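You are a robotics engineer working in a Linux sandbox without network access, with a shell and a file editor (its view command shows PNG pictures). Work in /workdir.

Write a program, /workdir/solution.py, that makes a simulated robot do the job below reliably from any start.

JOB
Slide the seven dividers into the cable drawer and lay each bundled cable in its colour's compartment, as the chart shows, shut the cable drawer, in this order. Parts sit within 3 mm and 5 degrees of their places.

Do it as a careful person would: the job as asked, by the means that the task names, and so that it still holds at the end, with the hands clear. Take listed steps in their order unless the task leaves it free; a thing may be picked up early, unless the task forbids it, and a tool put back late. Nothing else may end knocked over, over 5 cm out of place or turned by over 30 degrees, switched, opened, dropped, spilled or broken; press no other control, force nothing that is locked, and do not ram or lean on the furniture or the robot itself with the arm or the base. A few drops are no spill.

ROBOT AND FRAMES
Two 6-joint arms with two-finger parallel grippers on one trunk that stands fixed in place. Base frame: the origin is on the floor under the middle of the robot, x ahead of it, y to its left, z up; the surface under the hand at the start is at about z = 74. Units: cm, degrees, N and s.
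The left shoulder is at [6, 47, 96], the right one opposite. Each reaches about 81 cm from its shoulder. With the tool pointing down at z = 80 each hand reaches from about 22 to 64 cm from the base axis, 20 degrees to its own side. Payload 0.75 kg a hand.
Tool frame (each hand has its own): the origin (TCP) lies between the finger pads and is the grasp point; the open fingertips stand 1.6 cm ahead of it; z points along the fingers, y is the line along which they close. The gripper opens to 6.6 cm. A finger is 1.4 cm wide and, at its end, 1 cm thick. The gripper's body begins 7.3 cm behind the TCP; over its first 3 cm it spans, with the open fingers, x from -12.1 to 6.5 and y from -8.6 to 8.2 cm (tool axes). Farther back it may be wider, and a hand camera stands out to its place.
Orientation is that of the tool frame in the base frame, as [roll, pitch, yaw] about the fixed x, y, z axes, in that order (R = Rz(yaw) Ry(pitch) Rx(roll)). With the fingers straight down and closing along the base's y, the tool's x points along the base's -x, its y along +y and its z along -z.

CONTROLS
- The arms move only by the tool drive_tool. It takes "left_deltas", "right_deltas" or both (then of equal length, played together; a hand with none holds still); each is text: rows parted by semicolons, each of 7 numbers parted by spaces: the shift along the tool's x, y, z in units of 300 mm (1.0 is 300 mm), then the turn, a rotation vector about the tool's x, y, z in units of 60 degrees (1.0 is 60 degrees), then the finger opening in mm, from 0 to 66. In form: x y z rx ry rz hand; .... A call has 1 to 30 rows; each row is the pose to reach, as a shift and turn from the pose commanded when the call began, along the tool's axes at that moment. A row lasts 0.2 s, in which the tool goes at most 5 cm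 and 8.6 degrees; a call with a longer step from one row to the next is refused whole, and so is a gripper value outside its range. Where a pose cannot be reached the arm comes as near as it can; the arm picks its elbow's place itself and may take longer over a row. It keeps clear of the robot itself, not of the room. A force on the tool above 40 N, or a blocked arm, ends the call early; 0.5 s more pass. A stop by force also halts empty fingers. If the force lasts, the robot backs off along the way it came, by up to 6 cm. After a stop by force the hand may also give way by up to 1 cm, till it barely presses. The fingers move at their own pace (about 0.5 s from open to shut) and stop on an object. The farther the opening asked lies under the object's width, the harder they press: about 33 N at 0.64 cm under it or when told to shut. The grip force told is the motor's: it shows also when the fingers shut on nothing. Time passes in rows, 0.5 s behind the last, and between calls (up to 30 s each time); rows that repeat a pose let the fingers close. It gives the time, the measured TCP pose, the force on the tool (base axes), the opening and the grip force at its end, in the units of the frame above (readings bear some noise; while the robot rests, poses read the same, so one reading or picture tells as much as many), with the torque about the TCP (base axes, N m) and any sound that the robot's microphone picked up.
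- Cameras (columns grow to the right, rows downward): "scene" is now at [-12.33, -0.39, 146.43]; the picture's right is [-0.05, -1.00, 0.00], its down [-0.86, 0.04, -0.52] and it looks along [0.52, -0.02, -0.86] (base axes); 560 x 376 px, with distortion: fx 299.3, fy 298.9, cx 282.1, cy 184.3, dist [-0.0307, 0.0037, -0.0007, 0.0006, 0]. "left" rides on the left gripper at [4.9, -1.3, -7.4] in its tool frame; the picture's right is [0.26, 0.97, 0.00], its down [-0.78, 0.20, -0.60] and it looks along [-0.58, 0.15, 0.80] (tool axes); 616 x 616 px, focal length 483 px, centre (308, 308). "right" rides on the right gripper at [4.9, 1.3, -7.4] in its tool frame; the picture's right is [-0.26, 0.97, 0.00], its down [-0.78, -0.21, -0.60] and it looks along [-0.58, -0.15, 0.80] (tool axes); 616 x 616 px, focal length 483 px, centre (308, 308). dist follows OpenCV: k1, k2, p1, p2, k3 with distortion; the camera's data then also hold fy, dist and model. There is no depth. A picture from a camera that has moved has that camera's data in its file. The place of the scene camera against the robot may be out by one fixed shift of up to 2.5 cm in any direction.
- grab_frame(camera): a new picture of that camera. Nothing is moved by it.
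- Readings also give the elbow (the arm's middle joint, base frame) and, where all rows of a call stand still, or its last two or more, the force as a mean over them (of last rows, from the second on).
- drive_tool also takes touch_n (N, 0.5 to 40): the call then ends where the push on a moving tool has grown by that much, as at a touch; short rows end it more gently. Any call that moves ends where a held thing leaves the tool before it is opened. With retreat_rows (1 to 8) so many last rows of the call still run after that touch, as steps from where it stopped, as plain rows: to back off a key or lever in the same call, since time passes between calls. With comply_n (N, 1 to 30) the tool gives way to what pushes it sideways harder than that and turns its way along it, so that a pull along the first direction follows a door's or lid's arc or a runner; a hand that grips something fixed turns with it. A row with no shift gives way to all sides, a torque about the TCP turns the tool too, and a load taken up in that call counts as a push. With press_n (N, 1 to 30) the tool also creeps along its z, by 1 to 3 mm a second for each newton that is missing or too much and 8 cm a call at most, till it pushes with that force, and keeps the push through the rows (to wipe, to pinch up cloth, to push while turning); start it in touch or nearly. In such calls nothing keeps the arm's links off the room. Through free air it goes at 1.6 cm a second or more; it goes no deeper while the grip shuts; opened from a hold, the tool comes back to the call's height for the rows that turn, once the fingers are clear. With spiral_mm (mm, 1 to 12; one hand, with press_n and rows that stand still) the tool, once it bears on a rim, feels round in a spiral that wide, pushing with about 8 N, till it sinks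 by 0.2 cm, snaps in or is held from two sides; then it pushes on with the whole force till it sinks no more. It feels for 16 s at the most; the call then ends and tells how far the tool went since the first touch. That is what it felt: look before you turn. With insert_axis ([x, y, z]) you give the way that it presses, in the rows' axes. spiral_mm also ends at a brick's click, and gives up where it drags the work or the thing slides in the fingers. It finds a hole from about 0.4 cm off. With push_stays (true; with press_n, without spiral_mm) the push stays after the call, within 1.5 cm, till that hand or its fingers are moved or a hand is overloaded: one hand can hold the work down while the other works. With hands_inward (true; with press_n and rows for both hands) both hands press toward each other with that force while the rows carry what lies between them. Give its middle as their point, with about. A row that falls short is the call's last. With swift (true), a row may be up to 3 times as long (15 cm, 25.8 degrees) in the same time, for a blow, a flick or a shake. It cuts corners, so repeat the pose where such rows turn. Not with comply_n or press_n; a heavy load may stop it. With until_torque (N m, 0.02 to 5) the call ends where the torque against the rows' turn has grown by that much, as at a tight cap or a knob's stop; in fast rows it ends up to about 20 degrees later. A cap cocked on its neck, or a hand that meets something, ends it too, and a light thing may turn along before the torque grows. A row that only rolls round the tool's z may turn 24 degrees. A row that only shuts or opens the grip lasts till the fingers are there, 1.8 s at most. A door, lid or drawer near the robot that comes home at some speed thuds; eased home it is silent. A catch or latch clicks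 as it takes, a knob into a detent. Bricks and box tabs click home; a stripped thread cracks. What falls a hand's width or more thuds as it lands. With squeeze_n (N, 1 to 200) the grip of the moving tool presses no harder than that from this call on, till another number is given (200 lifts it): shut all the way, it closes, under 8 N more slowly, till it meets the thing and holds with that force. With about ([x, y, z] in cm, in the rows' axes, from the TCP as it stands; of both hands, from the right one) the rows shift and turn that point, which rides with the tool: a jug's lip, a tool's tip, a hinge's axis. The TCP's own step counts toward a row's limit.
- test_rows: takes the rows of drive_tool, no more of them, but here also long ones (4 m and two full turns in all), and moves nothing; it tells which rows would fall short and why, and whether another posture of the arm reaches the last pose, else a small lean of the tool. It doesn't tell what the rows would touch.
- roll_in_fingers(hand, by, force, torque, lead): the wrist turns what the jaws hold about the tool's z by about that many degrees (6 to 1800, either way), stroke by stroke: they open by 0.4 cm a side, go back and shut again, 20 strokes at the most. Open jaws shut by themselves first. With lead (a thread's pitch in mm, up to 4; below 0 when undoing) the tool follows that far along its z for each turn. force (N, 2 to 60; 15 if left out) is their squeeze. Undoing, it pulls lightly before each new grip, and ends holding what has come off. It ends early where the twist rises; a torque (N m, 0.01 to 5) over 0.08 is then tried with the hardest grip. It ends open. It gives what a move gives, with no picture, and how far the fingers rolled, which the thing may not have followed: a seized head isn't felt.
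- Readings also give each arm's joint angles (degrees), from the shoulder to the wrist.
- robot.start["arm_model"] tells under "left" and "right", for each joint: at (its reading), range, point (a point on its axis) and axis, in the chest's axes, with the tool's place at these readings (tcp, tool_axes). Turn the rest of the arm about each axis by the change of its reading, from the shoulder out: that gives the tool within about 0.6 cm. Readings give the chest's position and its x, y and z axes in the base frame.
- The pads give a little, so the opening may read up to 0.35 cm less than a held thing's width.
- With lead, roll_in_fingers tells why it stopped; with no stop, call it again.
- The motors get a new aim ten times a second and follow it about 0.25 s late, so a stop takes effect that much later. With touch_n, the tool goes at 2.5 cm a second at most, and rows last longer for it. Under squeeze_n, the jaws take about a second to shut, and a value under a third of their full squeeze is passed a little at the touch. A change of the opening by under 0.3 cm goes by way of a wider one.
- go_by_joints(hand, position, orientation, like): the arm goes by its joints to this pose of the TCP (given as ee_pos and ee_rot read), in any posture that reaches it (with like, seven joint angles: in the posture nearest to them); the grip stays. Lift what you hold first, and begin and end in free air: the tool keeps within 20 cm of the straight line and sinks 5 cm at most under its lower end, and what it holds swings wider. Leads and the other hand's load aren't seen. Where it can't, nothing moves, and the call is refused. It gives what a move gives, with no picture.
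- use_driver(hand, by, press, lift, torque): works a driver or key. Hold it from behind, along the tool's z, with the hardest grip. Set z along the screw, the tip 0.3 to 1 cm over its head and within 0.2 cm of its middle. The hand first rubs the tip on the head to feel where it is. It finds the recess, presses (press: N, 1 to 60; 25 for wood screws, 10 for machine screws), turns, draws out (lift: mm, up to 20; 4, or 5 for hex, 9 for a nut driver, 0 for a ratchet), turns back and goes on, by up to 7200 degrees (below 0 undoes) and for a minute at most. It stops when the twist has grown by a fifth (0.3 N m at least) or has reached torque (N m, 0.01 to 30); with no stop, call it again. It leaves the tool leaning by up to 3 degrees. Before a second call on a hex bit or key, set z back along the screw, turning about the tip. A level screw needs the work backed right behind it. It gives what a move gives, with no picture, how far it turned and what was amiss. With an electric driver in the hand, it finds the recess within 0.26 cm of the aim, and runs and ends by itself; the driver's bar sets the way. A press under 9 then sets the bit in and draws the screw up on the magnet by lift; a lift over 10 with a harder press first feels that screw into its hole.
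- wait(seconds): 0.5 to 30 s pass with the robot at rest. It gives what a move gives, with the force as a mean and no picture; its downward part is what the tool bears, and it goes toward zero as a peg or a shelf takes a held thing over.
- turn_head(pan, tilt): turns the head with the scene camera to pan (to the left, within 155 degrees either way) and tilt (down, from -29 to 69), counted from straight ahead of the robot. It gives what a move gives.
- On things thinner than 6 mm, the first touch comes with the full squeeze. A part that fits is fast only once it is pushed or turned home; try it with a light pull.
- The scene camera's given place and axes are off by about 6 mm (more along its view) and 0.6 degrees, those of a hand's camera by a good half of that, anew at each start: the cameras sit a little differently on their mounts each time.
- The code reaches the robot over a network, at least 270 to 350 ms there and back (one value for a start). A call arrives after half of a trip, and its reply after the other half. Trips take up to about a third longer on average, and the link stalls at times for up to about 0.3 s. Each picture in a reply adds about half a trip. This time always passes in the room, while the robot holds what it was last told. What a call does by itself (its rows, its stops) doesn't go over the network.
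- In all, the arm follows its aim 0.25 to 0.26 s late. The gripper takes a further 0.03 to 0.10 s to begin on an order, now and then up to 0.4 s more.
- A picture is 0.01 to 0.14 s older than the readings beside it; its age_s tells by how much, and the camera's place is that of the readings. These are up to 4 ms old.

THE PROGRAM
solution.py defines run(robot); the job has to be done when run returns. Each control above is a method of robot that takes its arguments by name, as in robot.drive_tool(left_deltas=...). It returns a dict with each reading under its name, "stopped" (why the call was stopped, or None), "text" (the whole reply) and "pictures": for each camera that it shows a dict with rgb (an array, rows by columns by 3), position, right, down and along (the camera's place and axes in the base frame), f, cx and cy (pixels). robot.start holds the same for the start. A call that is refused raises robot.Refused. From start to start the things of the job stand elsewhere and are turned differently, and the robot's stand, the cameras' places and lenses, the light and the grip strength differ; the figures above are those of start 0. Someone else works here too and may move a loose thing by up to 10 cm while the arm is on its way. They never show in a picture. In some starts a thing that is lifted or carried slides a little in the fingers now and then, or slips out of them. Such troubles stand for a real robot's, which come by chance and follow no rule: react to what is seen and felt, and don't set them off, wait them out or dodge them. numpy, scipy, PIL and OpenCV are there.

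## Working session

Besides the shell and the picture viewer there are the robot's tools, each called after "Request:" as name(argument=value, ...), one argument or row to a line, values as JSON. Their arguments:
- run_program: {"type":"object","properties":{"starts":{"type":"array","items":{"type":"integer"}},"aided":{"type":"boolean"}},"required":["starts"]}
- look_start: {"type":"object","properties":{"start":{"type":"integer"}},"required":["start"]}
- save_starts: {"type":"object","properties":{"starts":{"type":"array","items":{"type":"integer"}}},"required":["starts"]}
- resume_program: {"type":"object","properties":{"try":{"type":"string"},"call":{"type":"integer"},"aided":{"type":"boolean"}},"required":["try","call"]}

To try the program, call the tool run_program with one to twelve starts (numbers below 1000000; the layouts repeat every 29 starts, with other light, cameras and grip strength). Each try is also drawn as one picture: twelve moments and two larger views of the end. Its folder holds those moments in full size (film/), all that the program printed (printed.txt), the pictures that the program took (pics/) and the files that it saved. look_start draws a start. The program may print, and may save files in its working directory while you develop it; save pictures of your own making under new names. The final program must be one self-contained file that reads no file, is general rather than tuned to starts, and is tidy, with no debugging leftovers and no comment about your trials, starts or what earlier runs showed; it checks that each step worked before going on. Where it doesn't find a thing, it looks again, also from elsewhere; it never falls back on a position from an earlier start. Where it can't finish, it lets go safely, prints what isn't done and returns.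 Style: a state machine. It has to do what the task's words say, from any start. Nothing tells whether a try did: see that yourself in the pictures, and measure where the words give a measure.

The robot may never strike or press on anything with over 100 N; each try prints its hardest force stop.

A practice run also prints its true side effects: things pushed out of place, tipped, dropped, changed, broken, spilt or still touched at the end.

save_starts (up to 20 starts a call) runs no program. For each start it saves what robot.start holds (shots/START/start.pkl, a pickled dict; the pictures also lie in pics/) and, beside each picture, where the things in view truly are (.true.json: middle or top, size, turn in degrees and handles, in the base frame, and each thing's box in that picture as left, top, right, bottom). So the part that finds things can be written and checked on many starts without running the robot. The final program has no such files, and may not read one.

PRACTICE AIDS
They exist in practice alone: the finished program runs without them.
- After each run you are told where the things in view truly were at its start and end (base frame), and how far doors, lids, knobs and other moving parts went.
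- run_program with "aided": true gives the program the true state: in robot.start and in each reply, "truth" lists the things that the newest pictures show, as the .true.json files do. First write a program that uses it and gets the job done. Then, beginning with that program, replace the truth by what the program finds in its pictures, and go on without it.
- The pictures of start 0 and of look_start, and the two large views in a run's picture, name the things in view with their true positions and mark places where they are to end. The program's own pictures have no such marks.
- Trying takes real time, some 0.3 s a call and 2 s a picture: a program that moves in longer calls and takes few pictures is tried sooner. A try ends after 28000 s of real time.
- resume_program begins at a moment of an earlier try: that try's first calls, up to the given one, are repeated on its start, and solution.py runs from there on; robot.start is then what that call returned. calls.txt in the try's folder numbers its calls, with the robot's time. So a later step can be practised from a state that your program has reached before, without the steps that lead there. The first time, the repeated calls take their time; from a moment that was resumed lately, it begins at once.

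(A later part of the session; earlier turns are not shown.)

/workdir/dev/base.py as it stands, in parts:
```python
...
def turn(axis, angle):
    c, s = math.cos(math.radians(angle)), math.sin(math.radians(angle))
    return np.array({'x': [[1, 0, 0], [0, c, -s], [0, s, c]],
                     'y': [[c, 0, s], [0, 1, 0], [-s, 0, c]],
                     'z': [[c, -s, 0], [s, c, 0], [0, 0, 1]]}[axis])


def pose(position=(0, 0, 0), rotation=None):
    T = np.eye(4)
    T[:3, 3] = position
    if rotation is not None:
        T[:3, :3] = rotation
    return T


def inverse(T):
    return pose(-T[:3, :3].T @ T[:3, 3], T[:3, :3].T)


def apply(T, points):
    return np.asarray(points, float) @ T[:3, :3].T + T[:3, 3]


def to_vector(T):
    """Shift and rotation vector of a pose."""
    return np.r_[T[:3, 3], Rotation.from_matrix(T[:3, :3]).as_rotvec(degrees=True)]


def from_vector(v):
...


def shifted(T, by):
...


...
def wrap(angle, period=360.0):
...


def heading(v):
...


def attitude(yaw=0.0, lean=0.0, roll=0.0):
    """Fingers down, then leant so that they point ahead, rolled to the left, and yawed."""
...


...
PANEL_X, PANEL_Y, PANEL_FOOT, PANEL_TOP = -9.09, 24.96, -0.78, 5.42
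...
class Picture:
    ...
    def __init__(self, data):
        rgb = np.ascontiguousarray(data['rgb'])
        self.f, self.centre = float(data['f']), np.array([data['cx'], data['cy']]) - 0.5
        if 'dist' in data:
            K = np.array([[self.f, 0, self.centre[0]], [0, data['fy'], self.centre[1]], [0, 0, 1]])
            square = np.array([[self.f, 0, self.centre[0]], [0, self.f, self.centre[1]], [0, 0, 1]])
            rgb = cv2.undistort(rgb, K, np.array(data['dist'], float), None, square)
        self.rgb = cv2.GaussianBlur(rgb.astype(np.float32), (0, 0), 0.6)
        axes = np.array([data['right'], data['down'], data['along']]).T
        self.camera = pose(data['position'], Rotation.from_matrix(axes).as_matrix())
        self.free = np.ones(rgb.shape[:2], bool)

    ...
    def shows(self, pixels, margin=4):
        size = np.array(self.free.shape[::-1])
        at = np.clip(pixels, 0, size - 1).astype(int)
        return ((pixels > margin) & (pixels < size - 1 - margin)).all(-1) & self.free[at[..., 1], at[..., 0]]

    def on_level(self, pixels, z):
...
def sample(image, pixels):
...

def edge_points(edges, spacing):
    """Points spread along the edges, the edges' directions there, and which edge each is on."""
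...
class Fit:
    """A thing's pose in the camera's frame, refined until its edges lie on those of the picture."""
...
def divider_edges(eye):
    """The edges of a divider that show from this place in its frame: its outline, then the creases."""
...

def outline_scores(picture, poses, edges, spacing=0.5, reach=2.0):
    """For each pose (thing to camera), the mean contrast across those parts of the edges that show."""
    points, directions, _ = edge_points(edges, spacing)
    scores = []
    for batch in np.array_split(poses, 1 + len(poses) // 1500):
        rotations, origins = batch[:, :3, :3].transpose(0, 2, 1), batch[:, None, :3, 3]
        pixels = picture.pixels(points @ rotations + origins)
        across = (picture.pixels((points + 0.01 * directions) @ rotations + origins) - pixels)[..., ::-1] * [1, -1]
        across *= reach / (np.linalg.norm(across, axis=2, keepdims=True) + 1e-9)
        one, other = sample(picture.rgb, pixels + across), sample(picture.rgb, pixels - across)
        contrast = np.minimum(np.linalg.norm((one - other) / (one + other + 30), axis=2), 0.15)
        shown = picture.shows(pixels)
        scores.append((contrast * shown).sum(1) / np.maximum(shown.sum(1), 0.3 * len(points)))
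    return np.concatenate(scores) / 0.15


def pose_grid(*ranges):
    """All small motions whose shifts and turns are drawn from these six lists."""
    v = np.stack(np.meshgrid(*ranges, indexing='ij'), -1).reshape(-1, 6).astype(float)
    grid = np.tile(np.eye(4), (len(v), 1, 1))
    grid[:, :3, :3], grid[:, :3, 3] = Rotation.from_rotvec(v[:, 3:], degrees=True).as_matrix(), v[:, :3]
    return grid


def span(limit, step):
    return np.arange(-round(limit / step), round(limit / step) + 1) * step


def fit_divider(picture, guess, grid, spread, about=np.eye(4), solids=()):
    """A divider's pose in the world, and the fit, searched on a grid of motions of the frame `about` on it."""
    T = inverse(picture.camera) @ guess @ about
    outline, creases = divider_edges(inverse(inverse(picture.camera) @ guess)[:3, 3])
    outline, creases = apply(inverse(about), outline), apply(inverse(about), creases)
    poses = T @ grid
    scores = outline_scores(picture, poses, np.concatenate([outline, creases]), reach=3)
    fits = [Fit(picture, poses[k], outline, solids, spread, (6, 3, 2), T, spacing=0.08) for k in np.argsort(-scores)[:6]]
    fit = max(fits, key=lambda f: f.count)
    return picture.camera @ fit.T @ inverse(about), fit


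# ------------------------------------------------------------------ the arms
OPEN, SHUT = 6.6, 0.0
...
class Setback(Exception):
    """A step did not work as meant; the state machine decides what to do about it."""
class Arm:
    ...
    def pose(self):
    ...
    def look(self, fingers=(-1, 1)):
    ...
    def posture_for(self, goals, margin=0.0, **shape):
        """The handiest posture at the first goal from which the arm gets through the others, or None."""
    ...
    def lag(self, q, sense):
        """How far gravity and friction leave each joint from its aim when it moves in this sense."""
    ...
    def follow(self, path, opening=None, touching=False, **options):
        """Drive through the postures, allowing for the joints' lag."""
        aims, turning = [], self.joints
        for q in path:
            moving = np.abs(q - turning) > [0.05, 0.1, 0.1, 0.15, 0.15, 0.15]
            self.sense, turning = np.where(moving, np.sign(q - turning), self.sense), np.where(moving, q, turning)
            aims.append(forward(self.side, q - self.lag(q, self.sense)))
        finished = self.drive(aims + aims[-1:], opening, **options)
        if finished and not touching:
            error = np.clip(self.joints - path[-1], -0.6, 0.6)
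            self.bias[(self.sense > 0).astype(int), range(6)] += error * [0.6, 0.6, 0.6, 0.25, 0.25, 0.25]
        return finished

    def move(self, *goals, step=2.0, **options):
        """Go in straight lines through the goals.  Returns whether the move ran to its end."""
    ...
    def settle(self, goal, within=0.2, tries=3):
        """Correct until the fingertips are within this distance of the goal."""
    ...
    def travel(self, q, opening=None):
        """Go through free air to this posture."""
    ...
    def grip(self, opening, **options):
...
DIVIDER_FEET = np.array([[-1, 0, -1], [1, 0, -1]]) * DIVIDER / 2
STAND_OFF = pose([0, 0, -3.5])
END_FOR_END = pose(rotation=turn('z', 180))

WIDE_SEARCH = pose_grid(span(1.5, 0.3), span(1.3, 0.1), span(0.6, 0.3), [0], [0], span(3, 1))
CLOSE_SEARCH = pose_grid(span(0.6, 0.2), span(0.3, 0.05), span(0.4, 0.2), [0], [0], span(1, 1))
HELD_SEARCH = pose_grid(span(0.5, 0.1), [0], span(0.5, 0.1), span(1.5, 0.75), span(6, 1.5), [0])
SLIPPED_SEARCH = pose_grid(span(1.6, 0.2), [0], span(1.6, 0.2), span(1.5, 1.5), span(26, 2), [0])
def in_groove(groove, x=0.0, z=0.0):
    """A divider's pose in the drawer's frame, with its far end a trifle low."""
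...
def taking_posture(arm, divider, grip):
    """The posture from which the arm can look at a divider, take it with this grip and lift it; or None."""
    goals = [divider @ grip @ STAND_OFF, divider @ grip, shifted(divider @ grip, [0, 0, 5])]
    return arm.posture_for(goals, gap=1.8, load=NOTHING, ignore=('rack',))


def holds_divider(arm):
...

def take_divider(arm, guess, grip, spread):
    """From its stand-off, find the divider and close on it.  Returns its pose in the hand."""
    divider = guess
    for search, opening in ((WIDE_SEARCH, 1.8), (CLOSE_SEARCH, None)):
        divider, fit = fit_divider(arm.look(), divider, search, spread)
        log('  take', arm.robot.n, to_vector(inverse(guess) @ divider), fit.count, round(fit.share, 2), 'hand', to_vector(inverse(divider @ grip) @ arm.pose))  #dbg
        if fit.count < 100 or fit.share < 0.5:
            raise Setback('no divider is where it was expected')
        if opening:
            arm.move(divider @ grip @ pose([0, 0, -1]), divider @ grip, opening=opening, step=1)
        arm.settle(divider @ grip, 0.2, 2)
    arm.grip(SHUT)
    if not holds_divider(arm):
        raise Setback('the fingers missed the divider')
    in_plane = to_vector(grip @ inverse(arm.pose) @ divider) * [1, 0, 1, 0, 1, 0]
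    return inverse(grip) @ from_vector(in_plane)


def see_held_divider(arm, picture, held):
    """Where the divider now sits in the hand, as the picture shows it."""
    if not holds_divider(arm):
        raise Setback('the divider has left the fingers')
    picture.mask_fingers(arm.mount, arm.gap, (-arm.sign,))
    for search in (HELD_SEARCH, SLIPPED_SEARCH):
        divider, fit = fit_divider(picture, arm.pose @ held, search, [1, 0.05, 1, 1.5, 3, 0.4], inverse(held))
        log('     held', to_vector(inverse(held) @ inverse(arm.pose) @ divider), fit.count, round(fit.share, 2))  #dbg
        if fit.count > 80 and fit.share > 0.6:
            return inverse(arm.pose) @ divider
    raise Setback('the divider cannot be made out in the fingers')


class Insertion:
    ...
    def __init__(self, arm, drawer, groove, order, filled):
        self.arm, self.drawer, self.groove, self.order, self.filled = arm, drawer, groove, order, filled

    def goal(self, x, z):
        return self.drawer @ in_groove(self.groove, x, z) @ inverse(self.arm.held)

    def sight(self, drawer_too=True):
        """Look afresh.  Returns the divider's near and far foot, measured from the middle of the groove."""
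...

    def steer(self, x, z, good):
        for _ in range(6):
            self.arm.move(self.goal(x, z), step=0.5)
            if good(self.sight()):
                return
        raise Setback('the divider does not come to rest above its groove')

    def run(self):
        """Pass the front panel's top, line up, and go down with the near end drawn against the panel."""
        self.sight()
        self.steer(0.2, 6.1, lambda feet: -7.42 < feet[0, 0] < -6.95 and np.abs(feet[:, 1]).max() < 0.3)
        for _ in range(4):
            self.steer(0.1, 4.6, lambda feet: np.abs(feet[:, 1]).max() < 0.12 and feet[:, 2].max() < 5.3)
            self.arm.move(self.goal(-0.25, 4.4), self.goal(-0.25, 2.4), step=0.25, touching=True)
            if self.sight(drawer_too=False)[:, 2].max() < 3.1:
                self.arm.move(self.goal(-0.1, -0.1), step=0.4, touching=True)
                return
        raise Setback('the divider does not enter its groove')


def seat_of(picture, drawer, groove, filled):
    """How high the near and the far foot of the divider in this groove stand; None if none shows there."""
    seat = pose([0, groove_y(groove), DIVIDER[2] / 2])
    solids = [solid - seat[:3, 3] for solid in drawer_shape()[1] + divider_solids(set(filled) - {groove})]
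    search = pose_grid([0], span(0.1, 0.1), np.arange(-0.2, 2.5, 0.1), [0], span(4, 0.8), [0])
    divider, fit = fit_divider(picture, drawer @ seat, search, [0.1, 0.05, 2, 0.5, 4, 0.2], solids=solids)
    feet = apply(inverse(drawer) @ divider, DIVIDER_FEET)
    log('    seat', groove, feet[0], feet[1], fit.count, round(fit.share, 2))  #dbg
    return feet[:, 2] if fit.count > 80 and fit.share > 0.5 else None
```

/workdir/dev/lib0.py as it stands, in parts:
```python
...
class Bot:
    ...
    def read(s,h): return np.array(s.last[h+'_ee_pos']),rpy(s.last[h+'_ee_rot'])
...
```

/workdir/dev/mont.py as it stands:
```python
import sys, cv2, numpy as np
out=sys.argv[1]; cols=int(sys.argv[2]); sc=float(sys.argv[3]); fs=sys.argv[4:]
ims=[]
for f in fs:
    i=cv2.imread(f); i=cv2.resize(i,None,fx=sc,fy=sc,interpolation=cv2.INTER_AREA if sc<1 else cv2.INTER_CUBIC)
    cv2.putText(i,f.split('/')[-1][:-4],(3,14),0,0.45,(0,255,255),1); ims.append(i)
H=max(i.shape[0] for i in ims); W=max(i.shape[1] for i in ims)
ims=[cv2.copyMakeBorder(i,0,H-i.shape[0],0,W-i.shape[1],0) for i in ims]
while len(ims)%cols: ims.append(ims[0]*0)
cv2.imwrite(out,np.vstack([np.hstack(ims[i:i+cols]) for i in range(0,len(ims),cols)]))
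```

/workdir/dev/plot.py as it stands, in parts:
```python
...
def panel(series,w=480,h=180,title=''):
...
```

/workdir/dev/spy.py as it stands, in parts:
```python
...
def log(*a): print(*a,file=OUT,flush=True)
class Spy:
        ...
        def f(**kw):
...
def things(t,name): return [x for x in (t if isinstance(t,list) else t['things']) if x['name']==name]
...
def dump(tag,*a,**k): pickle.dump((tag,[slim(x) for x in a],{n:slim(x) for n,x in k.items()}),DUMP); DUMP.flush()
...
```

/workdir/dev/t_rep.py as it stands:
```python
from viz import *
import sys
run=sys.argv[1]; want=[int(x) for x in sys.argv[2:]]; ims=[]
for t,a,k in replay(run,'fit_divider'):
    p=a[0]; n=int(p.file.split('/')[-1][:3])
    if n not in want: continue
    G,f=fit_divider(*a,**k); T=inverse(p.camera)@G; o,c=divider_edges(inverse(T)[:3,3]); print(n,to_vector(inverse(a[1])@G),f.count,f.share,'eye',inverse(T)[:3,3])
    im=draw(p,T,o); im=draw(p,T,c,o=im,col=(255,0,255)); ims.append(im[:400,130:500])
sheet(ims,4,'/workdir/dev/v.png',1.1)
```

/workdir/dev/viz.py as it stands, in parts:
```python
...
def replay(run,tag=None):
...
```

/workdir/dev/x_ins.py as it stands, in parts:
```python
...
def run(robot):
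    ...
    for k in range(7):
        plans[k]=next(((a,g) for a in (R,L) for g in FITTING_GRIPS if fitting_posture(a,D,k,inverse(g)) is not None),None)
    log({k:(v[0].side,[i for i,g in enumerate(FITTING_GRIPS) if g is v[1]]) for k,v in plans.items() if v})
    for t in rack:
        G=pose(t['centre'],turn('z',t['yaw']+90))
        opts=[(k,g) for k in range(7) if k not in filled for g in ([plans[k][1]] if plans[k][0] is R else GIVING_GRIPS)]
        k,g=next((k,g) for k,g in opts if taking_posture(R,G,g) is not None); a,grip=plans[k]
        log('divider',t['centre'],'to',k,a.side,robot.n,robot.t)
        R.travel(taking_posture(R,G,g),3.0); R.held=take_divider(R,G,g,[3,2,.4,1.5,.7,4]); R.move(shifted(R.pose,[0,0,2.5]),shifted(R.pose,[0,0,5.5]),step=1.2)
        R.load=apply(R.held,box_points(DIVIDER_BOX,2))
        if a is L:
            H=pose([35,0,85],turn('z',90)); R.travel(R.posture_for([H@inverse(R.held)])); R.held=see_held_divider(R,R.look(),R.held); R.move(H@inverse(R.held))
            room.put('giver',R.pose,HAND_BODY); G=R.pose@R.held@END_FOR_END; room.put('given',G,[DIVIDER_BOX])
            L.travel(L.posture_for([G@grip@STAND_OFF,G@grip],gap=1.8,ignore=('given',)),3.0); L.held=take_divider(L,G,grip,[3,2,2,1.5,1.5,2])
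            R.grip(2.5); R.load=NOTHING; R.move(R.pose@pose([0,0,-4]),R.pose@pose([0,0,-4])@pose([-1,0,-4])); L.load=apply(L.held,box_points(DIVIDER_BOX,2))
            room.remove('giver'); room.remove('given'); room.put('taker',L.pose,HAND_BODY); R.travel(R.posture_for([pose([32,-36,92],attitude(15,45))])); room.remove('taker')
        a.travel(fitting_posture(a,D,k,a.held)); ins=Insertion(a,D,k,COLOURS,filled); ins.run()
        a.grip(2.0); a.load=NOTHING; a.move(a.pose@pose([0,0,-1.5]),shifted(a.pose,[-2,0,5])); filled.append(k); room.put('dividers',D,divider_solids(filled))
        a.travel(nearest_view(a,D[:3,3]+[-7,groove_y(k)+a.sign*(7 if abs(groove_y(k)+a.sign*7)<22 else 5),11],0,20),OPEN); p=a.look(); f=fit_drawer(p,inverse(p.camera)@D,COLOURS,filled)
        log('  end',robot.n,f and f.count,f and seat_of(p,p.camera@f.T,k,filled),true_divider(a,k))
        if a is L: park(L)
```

View /workdir/dev/v.png

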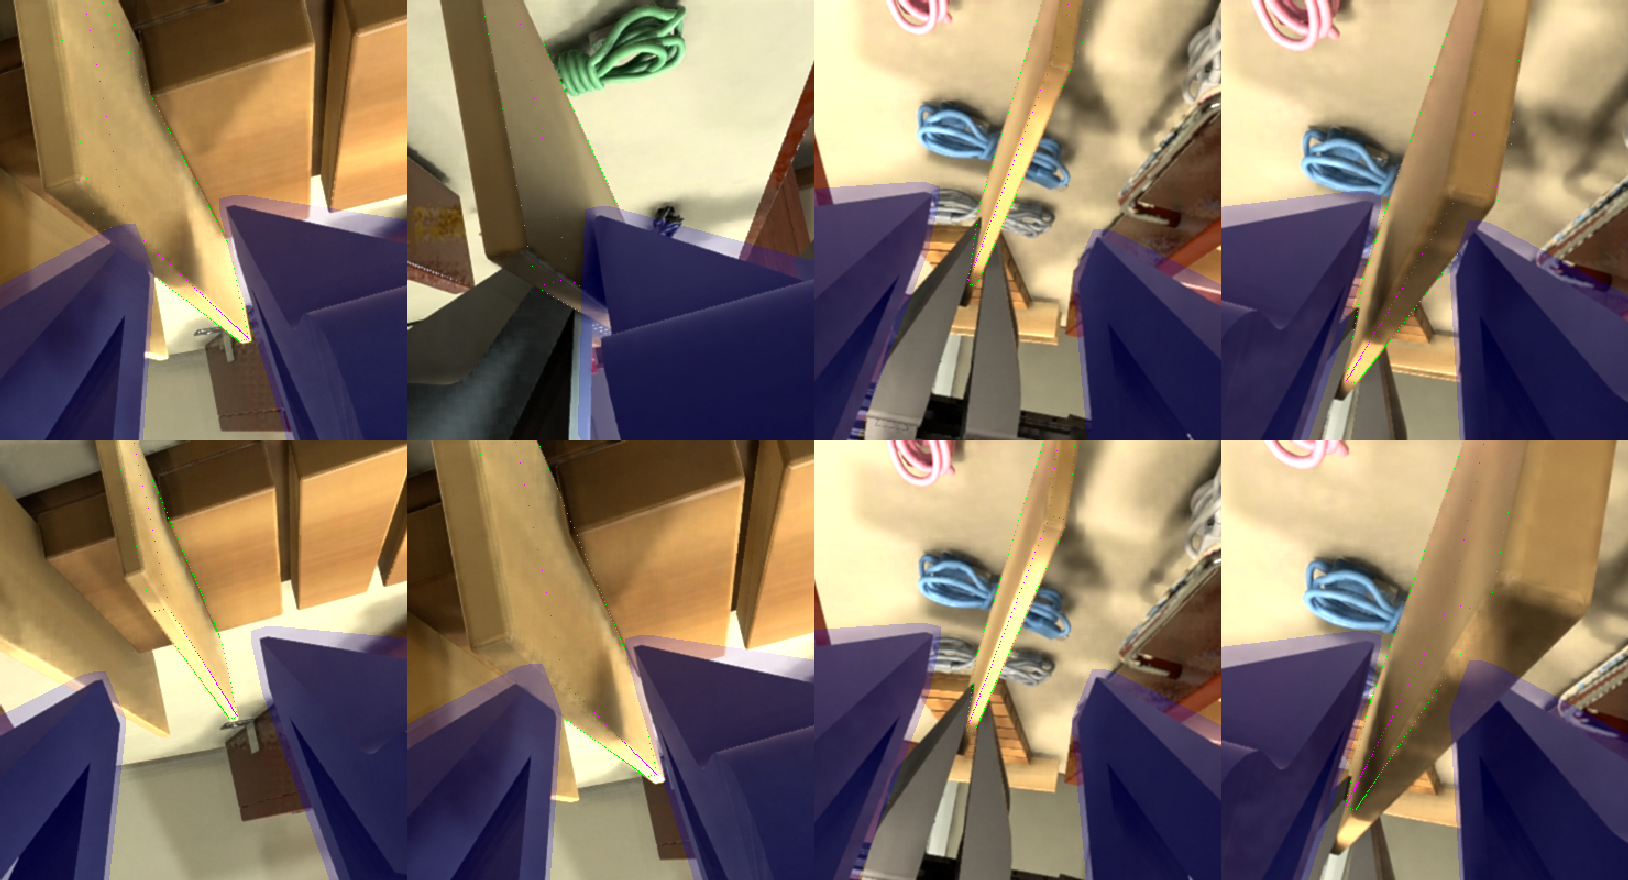

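```bash
cd /workdir; python - <<'EOF'
s=open('src/f_divider.py').read()
a=s.index('def outline_scores')
s=s[:a]+'''def outline_scores(picture, poses, edges, spacing=0.5, reach=2.0):
    """For each pose (thing to camera), the mean contrast across those parts of the edges that show."""
    points, directions, _ = edge_points(edges, spacing)
    points, ahead = points.astype(np.float32), (points + 0.05 * directions).astype(np.float32)
    shades = np.log(picture.rgb + 15)
    scores = []
    for batch in np.array_split(poses.astype(np.float32), 1 + len(poses) // 1500):
        rotations, origins = batch[:, :3, :3].transpose(0, 2, 1), batch[:, None, :3, 3]
        pixels = picture.pixels(points @ rotations + origins)
        along = picture.pixels(ahead @ rotations + origins) - pixels
        across = along[..., ::-1] * np.float32([reach, -reach]) / (np.hypot(along[..., :1], along[..., 1:]) + 1e-9)
        contrast = np.abs(sample(shades, pixels + across) - sample(shades, pixels - across)) @ np.ones(3, np.float32)
        shown = picture.shows(pixels)
        scores.append((np.minimum(2 * contrast, 1) * shown).sum(1) / np.maximum(shown.sum(1), 0.3 * len(points)))
    return np.concatenate(scores)


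def pose_grid(*ranges):
    """All small motions whose shifts and turns are drawn from these six lists."""
    v = np.stack(np.meshgrid(*ranges, indexing='ij'), -1).reshape(-1, 6).astype(float)
    grid = np.tile(np.eye(4), (len(v), 1, 1))
    grid[:, :3, :3], grid[:, :3, 3] = Rotation.from_rotvec(v[:, 3:], degrees=True).as_matrix(), v[:, :3]
    return grid


def span(limit, step):
    return np.arange(-round(limit / step), round(limit / step) + 1) * step


def fit_divider(picture, guess, grid, spread, about=np.eye(4), solids=()):
    """A divider's pose in the world, and the fit, searched on a grid of motions of the frame `about` on it."""
    T = inverse(picture.camera) @ guess @ about
    outline, creases = (apply(inverse(about), edges) for edges in divider_edges(apply(inverse(guess), picture.camera[:3, 3])))
    edges, poses = np.concatenate([outline, creases]), T @ grid
    seeds = poses[np.argsort(-outline_scores(picture, poses, edges, reach=4))[:8]]
    fits = [Fit(picture, seed, outline, solids, spread, (6, 3, 2), T, spacing=0.08) for seed in seeds]
    scores = outline_scores(picture, np.array([fit.T for fit in fits]), edges, spacing=0.08, reach=2.5)
    fit = fits[np.argmax(scores * [fit.share for fit in fits])]
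    return picture.camera @ fit.T @ inverse(about), fit


'''
open('src/f_divider.py','w').write(s)
s=open('src/d_vision.py').read()
s=s.replace("np.array([data['cx'], data['cy']]) - 0.5","np.float32([data['cx'], data['cy']]) - 0.5")
s=s.replace('''        size = np.array(self.free.shape[::-1])
        at = np.clip(pixels, 0, size - 1).astype(int)
        return ((pixels > margin) & (pixels < size - 1 - margin)).all(-1) & self.free[at[..., 1], at[..., 0]]
''','''        (rows, columns), u, v = self.free.shape, pixels[..., 0], pixels[..., 1]
        inside = (u > margin) & (u < columns - 1 - margin) & (v > margin) & (v < rows - 1 - margin)
        return inside & self.free[(v * inside).astype(int), (u * inside).astype(int)]
''')
open('src/d_vision.py','w').write(s)

s=open('src/h_dividers.py').read()
a=s.index('WIDE_SEARCH ='); b=s.index('HELD_SEARCH =')
s=s[:a]+'''WIDE_SEARCH = pose_grid(span(1.6, 0.4), span(1.8, 0.3), span(0.9, 0.3), [0], [0], span(4, 2))
CLOSE_SEARCH = pose_grid([0], span(0.7, 0.05), span(0.2, 0.2), span(2, 2), [0], span(2, 1))
'''+s[b:]
s=s.replace("STAND_OFF = pose([0, 0, -3.5])","STAND_OFF = pose([0, 0, -2.3])")
a=s.index('def take_divider'); b=s.index('def see_held_divider')
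s=s[:a]+'''def side_view(arm, divider, side):
    """A posture from which the hand's camera sees a divider's face; `side` is +1 for its +y face."""
    for swing, lean, height in ((35, 35, 6), (35, 25, 7), (25, 30, 7), (45, 20, 8), (25, 10, 9)):
        q = arm.posture_for([divider @ pose(rotation=turn('z', -side * swing)) @ pose([-4.5, 0, height], attitude(0, lean))],
                            1.0, gap=OPEN)
        if q is not None:
            return q
    return None


def sight_divider(arm, guess, search, spread):
    divider, fit = fit_divider(arm.look(), guess, search, spread)
    log('  take', arm.robot.n, to_vector(inverse(guess) @ divider), fit.count, round(fit.share, 2), 'true', true_offset(arm, divider))  #dbg
    if fit.count < 100 or fit.share < 0.5:
        raise Setback('no divider is where it was expected')
    return divider


def take_divider(arm, divider, grip):
    """Line up on a divider that has been seen from the side, and close on it."""
    arm.travel(taking_posture(arm, divider, grip), 1.8)
    divider = sight_divider(arm, divider, CLOSE_SEARCH, [0.05, 1, 0.1, 1, 0.2, 1.5])
    arm.move(divider @ grip @ STAND_OFF, divider @ grip, step=0.6)
    arm.settle(divider @ grip, 0.2, 2)
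    log('   hand', to_vector(inverse(divider @ grip) @ arm.pose))  #dbg
    arm.grip(SHUT)
    if not holds_divider(arm):
        raise Setback('the fingers missed the divider')
    in_plane = to_vector(grip @ inverse(arm.pose) @ divider) * [1, 0, 1, 0, 1, 0]
    arm.held = inverse(grip) @ from_vector(in_plane)


'''+s[b:]
s=s.replace("ignore=('rack',))","ignore=('rack', 'given'))")
a=s.index('    def steer'); b=s.index('def seat_of')
s=s[:a]+'''    def run(self):
        """Pass the front panel's top, line up, and go down with the near end drawn against the panel."""
        arm, stage, sidesteps = self.arm, 'high', [0, 0.12, -0.12, 0.22, -0.22]
        for _ in range(24):
            before = arm.held
            feet = self.sight(drawer_too=stage != 'entering')
            pivoted = to_vector(inverse(before) @ arm.held)[4]
            aside = np.abs(feet[:, 1] - sidesteps[0]).max()
            if stage == 'entering' and feet[:, 2].max() < 3.1:
                arm.move(self.goal(-0.1, 0, -0.15), step=0.4, touching=True)
                return
            if stage == 'entering':
                stage, sidesteps = 'low', sidesteps[1:] + sidesteps[:1]
            elif stage == 'low' and feet[0, 2] > PANEL_TOP - 0.1 and pivoted > 1.5:
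                stage, self.nudge = 'high', min(self.nudge + 0.2, 0.6)
            elif stage == 'low' and aside < 0.13 and feet[:, 2].max() < PANEL_TOP - 0.15:
                stage = 'entering'
            elif stage == 'high' and -7.42 < feet[0, 0] - self.nudge < -6.9 and aside < 0.4 and feet[0, 2] < 7.2:
                stage = 'low'
            if stage == 'entering':
                arm.move(self.goal(-0.25, sidesteps[0], 4.4), self.goal(-0.25, sidesteps[0], 2.4), step=0.25, touching=True)
            else:
                arm.move(self.goal(0.15, sidesteps[0], 6.1 if stage == 'high' else 4.6), step=0.5)
        raise Setback('the divider does not enter its groove')


'''+s[b:]
s=s.replace('''    def goal(self, x, z):
        return self.drawer @ in_groove(self.groove, x, z) @ inverse(self.arm.held)
''','''    def goal(self, x, y, z):
        return self.drawer @ shifted(in_groove(self.groove, x, z), [self.nudge * (x > 0), y, 0]) @ inverse(self.arm.held)
''').replace("= arm, drawer, groove, order, filled\n","= arm, drawer, groove, order, filled\n        self.nudge = 0.0\n")
open('src/h_dividers.py','w').write(s)
s=open('src/g_arm.py').read()
s=s.replace('''        if finished and not touching:''','''        dump('follow', self.side, np.array(path), start, self.joints, self.sense, self.bias.copy(), touching, finished, np.array([q - self.lag(q, self.sense) for q in path[-1:]]))  #dbg
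        if finished and not touching:''').replace('''        aims, turning = [], self.joints
''','''        aims, turning = [], self.joints
        start = self.joints  #dbg
''')
open('src/g_arm.py','w').write(s)
s=open('dev/x_ins.py').read()
s=s.replace("R.travel(taking_posture(R,G,g),3.0); R.held=take_divider(R,G,g,[3,2,.4,1.5,.7,4]);","R.travel(side_view(R,G,1),OPEN); G=sight_divider(R,G,WIDE_SEARCH,[2,2,1,1.5,1,4]); take_divider(R,G,g);")
s=s.replace("L.travel(L.posture_for([G@grip@STAND_OFF,G@grip],gap=1.8,ignore=('given',)),3.0); L.held=take_divider(L,G,grip,[3,2,2,1.5,1.5,2])","L.travel(side_view(L,G,-1),OPEN); G=sight_divider(L,G,WIDE_SEARCH,[2,2,2,3,3,3]); take_divider(L,G,grip)")
open('dev/x_ins.py','w').write(s)
EOF
cat >> dev/spy.py <<'EOF'
def true_offset(arm,G):
    c=things(arm.robot.truth or [],'divider')
    if not c: return None
    t=min(c,key=lambda x:np.linalg.norm(x['centre']-G[:3,3])); return np.r_[apply(inverse(G),t['centre']),wrap(t['yaw']+90-heading(G[:3,0]),180)]
EOF
sh dev/mk.sh; cat dev/base.py dev/spy.py dev/x_ins.py > solution.py; cd dev; python - <<'EOF'
from viz import *
import time
for t,a,k in replay('014_start0','fit_divider'):
    if len(a)<5: continue
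    p=a[0]; t0=time.time(); G,f=fit_divider(*a,**k); print(p.file[-13:],to_vector(inverse(a[4])@inverse(a[1])@G@a[4])[[0,1,2,4]],to_vector(inverse(a[1])@G)[[0,2,4]],f.count,round(f.share,2),round(time.time()-t0,2))
EOF
```

```text
033_right.png [ 0.13  0.02 -0.45  0.61] [-0.4   0.24  0.61] 156 0.96 0.34
035_right.png [ 0.05 -0.03  0.03 -0.09] [-0.02 -0.05 -0.09] 159 0.98 0.27
038_right.png [-0.06  0.03 -0.03 -0.02] [ 0.02  0.06 -0.02] 157 0.98 0.33
040_right.png [ 0.08  0.02 -0.13  0.05] [-0.15  0.04  0.05] 157 0.99 0.31
043_right.png [-0.02 -0.02  0.06 -0.07] [ 0.06 -0.03 -0.07] 162 0.99 0.29
045_right.png [ 0.08  0.01 -0.09  0.07] [-0.12  0.02  0.06] 159 0.99 0.29
048_right.png [ 0.01  0.01 -0.02  0.05] [-0.03  0.01  0.05] 157 0.96 0.26
067_right.png [ 0.9   0.02 -0.69  3.32] [-1.18 -0.2   3.32] 174 0.98 0.28
069_right.png [ 0.56  0.01 -0.55  0.02] [-0.78  0.01  0.02] 171 0.98 0.28
072_right.png [-0.   -0.01  0.03  0.01] [ 0.02 -0.02  0.01] 173 0.99 0.27
074_right.png [ 0.   -0.01  0.03  0.03] [ 0.02 -0.02  0.03] 176 1.0 0.27
076_right.png [-0.06  0.    0.05 -0.01] [ 0.07  0.   -0.01] 175 0.99 0.27
079_right.png [-0.05  0.01  0.01  0.06] [0.04 0.02 0.06] 175 0.99 0.27
099_right.png [-0.    0.01 -0.2   0.12] [-0.13  0.15  0.12] 155 0.97 0.27
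101_right.png [ 0.    0.01 -0.03 -0.11] [-0.02  0.03 -0.12] 156 0.99 0.26
103_right.png [-0.    0.   -0.01 -0.05] [-0.    0.01 -0.05] 156 0.99 0.29
106_right.png [ 0.01  0.   -0.01  0.1 ] [-0.01 -0.    0.1 ] 157 1.0 0.27
108_right.png [-0.    0.    0.   -0.02] [ 0.    0.   -0.02] 157 1.0 0.28
110_right.png [ 0.01 -0.   -0.    0.03] [-0.01 -0.    0.03] 146 0.92 0.29
130_right.png [-0.04  0.01 -0.11 -0.27] [-0.04  0.12 -0.27] 161 0.98 0.29
132_right.png [ 0.03  0.02 -0.08  0.21] [-0.08  0.04  0.21] 164 1.0 0.28
135_right.png [-0.11 -0.    0.09 -0.14] [ 0.14  0.01 -0.14] 162 1.0 0.25
137_right.png [ 0.    0.   -0.    0.05] [-0.01 -0.    0.05] 163 0.99 0.27
139_right.png [-0.1  -0.02  0.15 -0.1 ] [ 0.18 -0.05 -0.1 ] 160 0.99 0.27
141_right.png [ 0.09  0.   -0.09  0.09] [-0.12  0.01  0.09] 160 0.99 0.28
162_right.png [ 0.06  0.02 -0.62 -0.38] [-0.5   0.39 -0.38] 177 0.98 0.26
/179_left.png [-0.45 -0.01 -0.65 -0.18] [-0.07  0.8  -0.18] 147 0.92 0.27
/181_left.png [ 0.61  0.02 -0.41 -0.11] [-0.73 -0.07 -0.11] 156 0.96 0.27
/183_left.png [ 0.06 -0.03 -0.15  0.06] [-0.14  0.08  0.06] 156 0.99 0.28
/186_left.png [ 0.06 -0.08 -0.29  0.06] [-0.23  0.19  0.05] 157 0.98 0.27
/188_left.png [ 0.   -0.01 -0.04  0.02] [-0.03  0.03  0.02] 153 0.97 0.26
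/190_left.png [ 0.   -0.   -0.01  0.04] [-0.01  0.01  0.04] 150 0.96 0.27
/192_left.png [ 0.03 -0.   -0.05  0.01] [-0.05  0.02  0.02] 147 0.94 0.28
213_right.png [-0.39  0.01  0.22 -1.92] [ 0.45  0.28 -1.92] 171 0.94 0.27
/230_left.png [-0.08 -0.04 -0.    0.34] [0.05 0.04 0.34] 40 0.25 0.3
/230_left.png [-0.49 -0.04 -1.97 -0.73] [-0.87  1.86 -0.73] 125 0.8 0.73
/232_left.png [ 0.64 -0.   -0.51 -0.27] [-0.82 -0.   -0.27] 136 0.87 0.25
/234_left.png [ 0.24 -0.   -0.19  0.04] [-0.31 -0.    0.04] 143 0.97 0.26
/236_left.png [ 0.09 -0.01 -0.11  0.05] [-0.14  0.03  0.05] 142 0.92 0.27
/238_left.png [ 0.14  0.01 -0.09  0.2 ] [-0.17 -0.02  0.2 ] 149 0.93 0.28
/241_left.png [-0.05 -0.04  0.01  4.02] [0.11 0.   4.01] 142 0.86 0.28
/243_left.png [ 0.2   0.01 -0.14  0.79] [-0.23 -0.03  0.79] 148 0.95 0.27
/245_left.png [-0.19 -0.02  0.27  5.83] [ 0.42 -0.08  5.83] 155 0.85 0.27
/247_left.png [ 0.46  0.03 -0.34  1.4 ] [-0.53 -0.13  1.4 ] 123 0.99 0.23
/249_left.png [0.24 0.02 0.1  6.57] [ 0.01 -0.27  6.57] 162 0.84 0.24
```

Request:
run_program(
  starts=[3,17],
  aided=true,
)

```text
start 3: the program crashed; ended at 37 s after 16 calls; force stops 0; side effects: none; picture: runs/015_start3/film.png
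truly, at the start (base frame, cm): divider middle [38.2, -16.9, 76.6], turned -81.0 degrees; divider middle [38.6, -19.9, 76.6], turned -81.0 degrees; divider middle [39.1, -23.0, 76.6], turned -81.0 degrees; divider middle [39.6, -26.1, 76.6], turned -81.0 degrees; divider middle [40.0, -29.1, 76.6], turned -81.0 degrees; divider middle [40.5, -32.2, 76.6], turned -81.0 degrees; divider middle [41.0, -35.3, 76.6], turned -81.0 degrees; bundled cable middle [40.1, 3.8, 75.1], turned -90.0 degrees; bundled cable middle [43.0, -10.2, 75.1], turned -2.0 degrees; bundled cable middle [40.2, 54.4, 75.1], turned -166.0 degrees; bundled cable middle [30.7, -5.8, 75.1], turned -84.0 degrees; bundled cable middle [46.2, 17.8, 75.1], turned 0.0 degrees; bundled cable middle [38.9, 40.3, 75.1], turned -14.0 degrees; bundled cable middle [33.8, 16.6, 75.1], turned 176.0 degrees; bundled cable middle [43.3, 30.2, 75.1], turned -36.0 degrees; cable drawer middle [58.4, 8.5, 77.1], slid to 17.0 (shut 0.0, open 17.0)
truly, at the end (base frame, cm): divider middle [38.2, -16.9, 76.6], turned -81.0 degrees; divider middle [38.6, -19.9, 76.6], turned -81.0 degrees; divider middle [39.1, -23.0, 76.6], turned -81.0 degrees; divider middle [39.6, -26.1, 76.6], turned -81.0 degrees; divider middle [40.0, -29.1, 76.6], turned -81.0 degrees; divider middle [40.5, -32.2, 76.6], turned -81.0 degrees; divider middle [41.0, -35.3, 76.6], turned -81.0 degrees; bundled cable middle [40.1, 3.8, 75.1], turned -90.0 degrees; bundled cable middle [43.0, -10.2, 75.1], turned -2.0 degrees; bundled cable middle [40.2, 54.4, 75.1], turned -166.0 degrees; bundled cable middle [30.7, -5.8, 75.1], turned -84.0 degrees; bundled cable middle [46.2, 17.8, 75.1], turned 0.0 degrees; bundled cable middle [38.9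, 40.3, 75.1], turned -14.0 degrees; bundled cable middle [33.8, 16.6, 75.1], turned 176.0 degrees; bundled cable middle [43.3, 30.2, 75.1], turned -36.0 degrees; cable drawer middle [58.4, 8.5, 77.1], slid to 17.0 (shut 0.0, open 17.0)
truly, parts that move: cable drawer slides from 0 (shut) to 170 (open) mm: 170 at the start, 170 to 170 on the way, 170 at the end
Traceback (most recent call last):
  File "solution.py", line 968, in run
    R.travel(side_view(R,G,1),OPEN); G=sight_divider(R,G,WIDE_SEARCH,[2,2,1,1.5,1,4]); take_divider(R,G,g); R.move(shifted(R.pose,[0,0,2.5]),shifted(R.pose,[0,0,5.5]),step=1.2)
                                                                                       ~~~~~~~~~~~~^^^^^^^
  File "solution.py", line 811, in take_divider
    arm.travel(taking_posture(arm, divider, grip), 1.8)
    ~~~~~~~~~~^^^^^^^^^^^^^^^^^^^^^^^^^^^^^^^^^^^^^^^^^
  File "solution.py", line 727, in travel
    raise Setback(f'the {self.side} arm cannot get there')
<run_path>.Setback: the right arm cannot get there

start 17: the program crashed; ended at 167 s after 83 calls; force stops 0; side effects: none; picture: runs/015_start17/film.png
truly, at the start (base frame, cm): divider middle [40.4, -32.1, 76.6], turned -116.0 degrees; divider middle [39.0, -34.9, 76.6], turned -116.0 degrees; divider middle [37.7, -37.7, 76.6], turned -116.0 degrees; divider middle [36.3, -40.5, 76.6], turned -116.0 degrees; divider middle [35.0, -43.3, 76.6], turned -116.0 degrees; divider middle [33.6, -46.0, 76.6], turned -116.0 degrees; divider middle [32.3, -48.8, 76.6], turned -116.0 degrees; bundled cable middle [40.5, -5.7, 75.1], turned -178.0 degrees; bundled cable middle [37.0, -20.6, 75.1], turned -150.0 degrees; bundled cable middle [32.6, 39.0, 75.1], turned -86.0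 degrees; bundled cable middle [31.6, -11.3, 75.1], turned -10.0 degrees; bundled cable middle [38.1, 40.7, 75.1], turned 89.0 degrees; bundled cable middle [30.8, 10.1, 75.1], turned 114.0 degrees; bundled cable middle [31.8, 1.2, 75.1], turned 176.0 degrees; bundled cable middle [41.2, 10.1, 75.1], turned -56.0 degrees; cable drawer middle [53.4, -6.5, 77.1], slid to 17.0 (shut 0.0, open 17.0)
truly, at the end (base frame, cm): divider middle [55.1, 11.5, 77.8], turned 90.0 degrees; divider middle [37.9, -35.2, 76.0], turned 52.0 degrees; divider middle [37.7, -37.6, 76.6], turned -116.0 degrees; divider middle [36.4, -40.2, 76.6], turned -116.0 degrees; divider middle [35.1, -43.0, 76.6], turned -116.0 degrees; divider middle [33.7, -45.8, 76.6], turned -116.0 degrees; divider middle [32.4, -48.6, 76.6], turned -116.0 degrees; bundled cable middle [40.5, -5.7, 75.1], turned -178.0 degrees; bundled cable middle [37.0, -20.6, 75.1], turned -150.0 degrees; bundled cable middle [32.6, 39.0, 75.1], turned -86.0 degrees; bundled cable middle [31.6, -11.3, 75.1], turned -10.0 degrees; bundled cable middle [38.1, 40.7, 75.1], turned 89.0 degrees; bundled cable middle [30.8, 10.1, 75.1], turned 114.0 degrees; bundled cable middle [31.8, 1.2, 75.1], turned 176.0 degrees; bundled cable middle [41.2, 10.1, 75.1], turned -56.0 degrees; cable drawer middle [53.4, -6.5, 77.1], slid to 17.0 (shut 0.0, open 17.0)
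truly, parts that move: cable drawer slides from 0 (shut) to 170 (open) mm: 170 at the start, 170 to 170 on the way, 170 at the end
Traceback (most recent call last):
  File "solution.py", line 971, in run
    H=pose([35,0,85],turn('z',90)); R.travel(R.posture_for([H@inverse(R.held)])); R.held=see_held_divider(R,R.look(),R.held); R.move(H@inverse(R.held))
                                                                                         ~~~~~~~~~~~~~~~~^^^^^^^^^^^^^^^^^^^
  File "solution.py", line 826, in see_held_divider
    raise Setback('the divider has left the fingers')
<run_path>.Setback: the divider has left the fingers
```

```bash
cd /workdir; grep -v "  held" runs/015_start3/log.txt | cut -c1-170 | head -90
```

```text
cal 3 [ 0.21 -0.21  0.3  -1.88  0.12  1.47] [ 0.29  0.34 -0.03] [ 4.38 -0.83 -9.06] [0.12 0.24 0.19 0.43 0.34 0.25]
cal 3 [ 0.46  0.15  0.03 -2.22 -0.06 -2.5 ] [-0.23  0.38  0.14] [ 4.4   1.39 -8.64] [0.12 0.08 0.1  0.23 0.23 0.17]
{0: ('left', [0]), 1: ('left', [0]), 2: ('left', [0]), 3: ('left', [0]), 4: ('left', [0]), 5: ('right', [0]), 6: ('right', [0])}
divider [38.2, -16.9, 76.6] to 0 left 14 31.9
  take 16 [-1.05  0.17  0.08 -1.87 -2.79  2.46] 271 0.75 true [ 1.03 -0.21 -0.13 -2.5 ]
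```

```bash
cd /workdir; cat runs/015_start17/log.txt | cut -c1-250; tail -12 runs/015_start17/calls.txt; cd dev; sed -i 's/ims.append(im\[:400,130:500\])/ims.append(im[:420,60:560])/; s/sheet(ims,4,\(.*\),1.1)/sheet(ims,3,\1,1.1)/' t_rep.py; ls ../runs/015_start3/pics | grep png | tail -2;  ls ../runs/015_start17/pics | grep png | tr '\n' ' '
```

```text
cal 3 [ 0.03 -0.18  0.07 -0.54  1.25  1.74] [ 0.62  0.07 -0.11] [ 4.27 -0.97 -8.56] [0.14 0.04 0.09 0.15 0.29 0.11]
cal 3 [-0.21 -0.16 -0.14  2.14 -2.52 -0.58] [-0.78 -0.34 -0.15] [ 4.23  0.88 -8.42] [0.14 0.08 0.27 0.16 0.21 0.08]
{0: ('left', [0]), 1: ('left', [0]), 2: ('right', [0]), 3: ('right', [0]), 4: ('right', [0]), 5: ('right', [0]), 6: ('right', [0])}
divider [40.4, -32.1, 76.6] to 0 left 14 29.5
  take 16 [-0.05  0.   -0.01 -0.21 -0.47  0.64] 317 0.81 true [ 0.05 -0.    0.01 -0.64]
  take 19 [ 0.02 -0.05 -0.13 -0.06  0.77 -0.39] 381 0.9 true [ 0.03  0.04  0.14 -0.25]
   hand [-0.34  0.09  0.01 -0.23 -0.53  0.22]
     held [ 0.05 -0.09 -0.63  0.61  6.16 -0.71] 282 0.92
  take 29 [ 0.13 -0.13  0.19  0.08  2.23  0.51] 331 0.87 true [ 0.05 -0.06  0.08 -0.35]
  take 31 [ 0.03  0.01  0.05  0.57 -0.08  0.16] 301 0.9 true [ 0.12 -0.07 -0.06 -0.5 ]
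   hand [-0.2   0.05 -0.21 -0.32 -0.38  0.04]
     held [ 0.13 -0.   -0.1   0.11 -0.4   0.34] 215 0.99
    sight 40 [-8.19 -0.3   8.27] [ 6.71 -0.15  8.27] 200 true [-0.8 -0.1  8.1  0.   0. ] F [-7.1  8.7  1.8]
     held [ 0.    0.01 -0.02 -0.04  0.16  0.04] 217 0.99
    sight 42 [-7.04 -0.33  7.18] [ 7.86 -0.32  7.23] 199 true [ 0.3 -0.2  7.1  0.   0.2] F [-7.8  7.4  2.8]
     held [ 0.01 -0.    0.06  0.35 -0.51 -0.01] 217 1.0
    sight 44 [-7.16 -0.14  5.31] [ 7.74 -0.15  5.44] 189 true [0.2 0.  5.2 0.  0. ] F [ 1.  -1.   3.1]
     held [-0.02 -0.01  0.02 -0.   -0.06 -0.05] 215 1.0
    sight 46 [-7.26 -0.1   4.93] [ 7.64 -0.16  4.87] 191 true [0.2 0.  4.7 0.  0.2] F [-6.9  6.7  2.9]
     held [-0.    0.   -0.01 -0.06  0.06  0.01] 214 1.0
    sight 48 [-7.36 -0.11  4.75] [ 7.54 -0.22  4.6 ] 183 true [ 0.1 -0.1  4.5 -1.   0.2] F [-7.7  8.5  2.1]
     held [ 0.   -0.    0.   -0.03 -0.02 -0.01] 213 0.99
    sight 50 [-7.33 -0.11  4.76] [ 7.57 -0.23  4.61] 183 true [ 0.1 -0.1  4.5 -1.   0.2] F [-6.8  8.   2.2]
     held [ 0.   -0.    0.   -0.02 -0.03 -0.02] 216 1.0
    sight 52 [-7.31 -0.16  4.63] [ 7.59 -0.06  4.38] 174 true [0.1 0.  4.3 0.  0.4] F [-6.3  7.4  3.4]
     held [-0.01  0.01 -0.03 -0.08  0.25  0.06] 218 1.0
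    sight 54 [-7.2  -0.45  5.51] [ 7.7  -0.44  5.45] 194 true [ 0.2 -0.3  5.3  0.   0.1] F [  9.3 -10.6  -5.1]
     held [-0.   -0.    0.03 -0.03 -0.19  0.03] 216 1.0
    sight 56 [-7.46  0.09  4.76] [7.44 0.22 4.6 ] 176 true [0.  0.3 4.5 0.  0.2] F [-2.1  4.4  2.9]
     held [ 0.01  0.   -0.01 -0.04  0.06 -0.03] 216 1.0
    sight 58 [-7.44  0.13  4.57] [7.45 0.23 4.4 ] 172 true [0.  0.3 4.3 0.  0.2] F [-4.6  5.5  3.1]
     held [ 0.01 -0.    0.01  0.05 -0.11 -0.06] 214 1.0
    sight 60 [-7.39  0.11  4.53] [7.51 0.14 4.39] 175 true [0.  0.2 4.3 0.  0.2] F [-7.5  7.9  1.7]
     held [-0.   -0.    0.01  0.03 -0.05 -0.01] 214 1.0
    sight 62 [-7.32 -0.    4.63] [ 7.57 -0.02  4.52] 176 true [0.1 0.1 4.4 0.  0.2] F [-8.6  7.7  1.4]
     held [ 0.01  0.01 -0.03 -0.16  0.02  0.15] 217 1.0
    sight 64 [-7.47 -0.06  2.85] [ 7.43 -0.05  2.78] False true [0.  0.  2.6 0.  0.1] F [ 2.1 -1.3  4.8]
    seat 0 [-7.42 18.01 -0.15] [ 7.48 18.01 -0.  ] 314 1.0
  end 69 170 [-0.15 -0.  ] [-0.1  0.   0.   0.   0. ]
divider [39.0, -34.9, 76.6] to 1 left 70 137.3
  take 72 [ 0.01  0.02  0.   -0.06 -0.5   0.58] 327 0.84 true [-0.01 -0.02 -0.   -0.59]
  take 75 [-0.02 -0.01 -0.04 -0.15  0.37 -0.46] 352 0.82 true [ 0.01 -0.01  0.03 -0.12]
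   hand [-0.25  0.19  0.03 -0.25 -0.45  0.1 ]
   !! 81 drive_tool .2] stopped in row 1 (right hand): the held thing left the tool; the commanded pose is now the measured one
   travel off [ 53.29  11.53 139.39 101.91 -47.58 -37.7 ] [  43.     25.39  106.59   71.71   37.33 -105.67]
72 141.3 s grab_frame
73 148.9 s drive_tool
74 150.7 s drive_tool
75 151.0 s grab_frame
76 153.7 s drive_tool
77 154.9 s drive_tool
78 156.1 s drive_tool
79 157.7 s drive_tool
80 160.0 s drive_tool
81 161.1 s drive_tool
82 166.6 s drive_tool
83 166.9 s grab_frame
018_right.png
021_right.png
000_left.png 000_right.png 000_scene.png 003_left.png 006_left.png 008_left.png 012_right.png 015_right.png 017_right.png 020_right.png 024_right.png 033_right.png 037_left.png 039_left.png 052_left.png 054_left.png 057_left.png 059_left.png 061_left.png 064_left.png 066_left.png 068_left.png 071_left.png 073_left.png 075_left.png 078_left.png 080_left.png 086_left.png 090_right.png 094_right.png 104_right.png 
```

```bash
cd /workdir; ls runs/015_start17/film; python dev/mont.py dev/m.png 3 0.8 runs/015_start17/pics/{024,033,094}_right.png runs/015_start17/pics/104_right.png $(ls runs/015_start17/film/*.png | tail -2)
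```

```text
00_0s.png
01_18s.png
02_34s.png
03_48s.png
04_65s.png
05_78s.png
06_92s.png
07_105s.png
08_119s.png
09_137s.png
10_158s.png
11_167s.png
```

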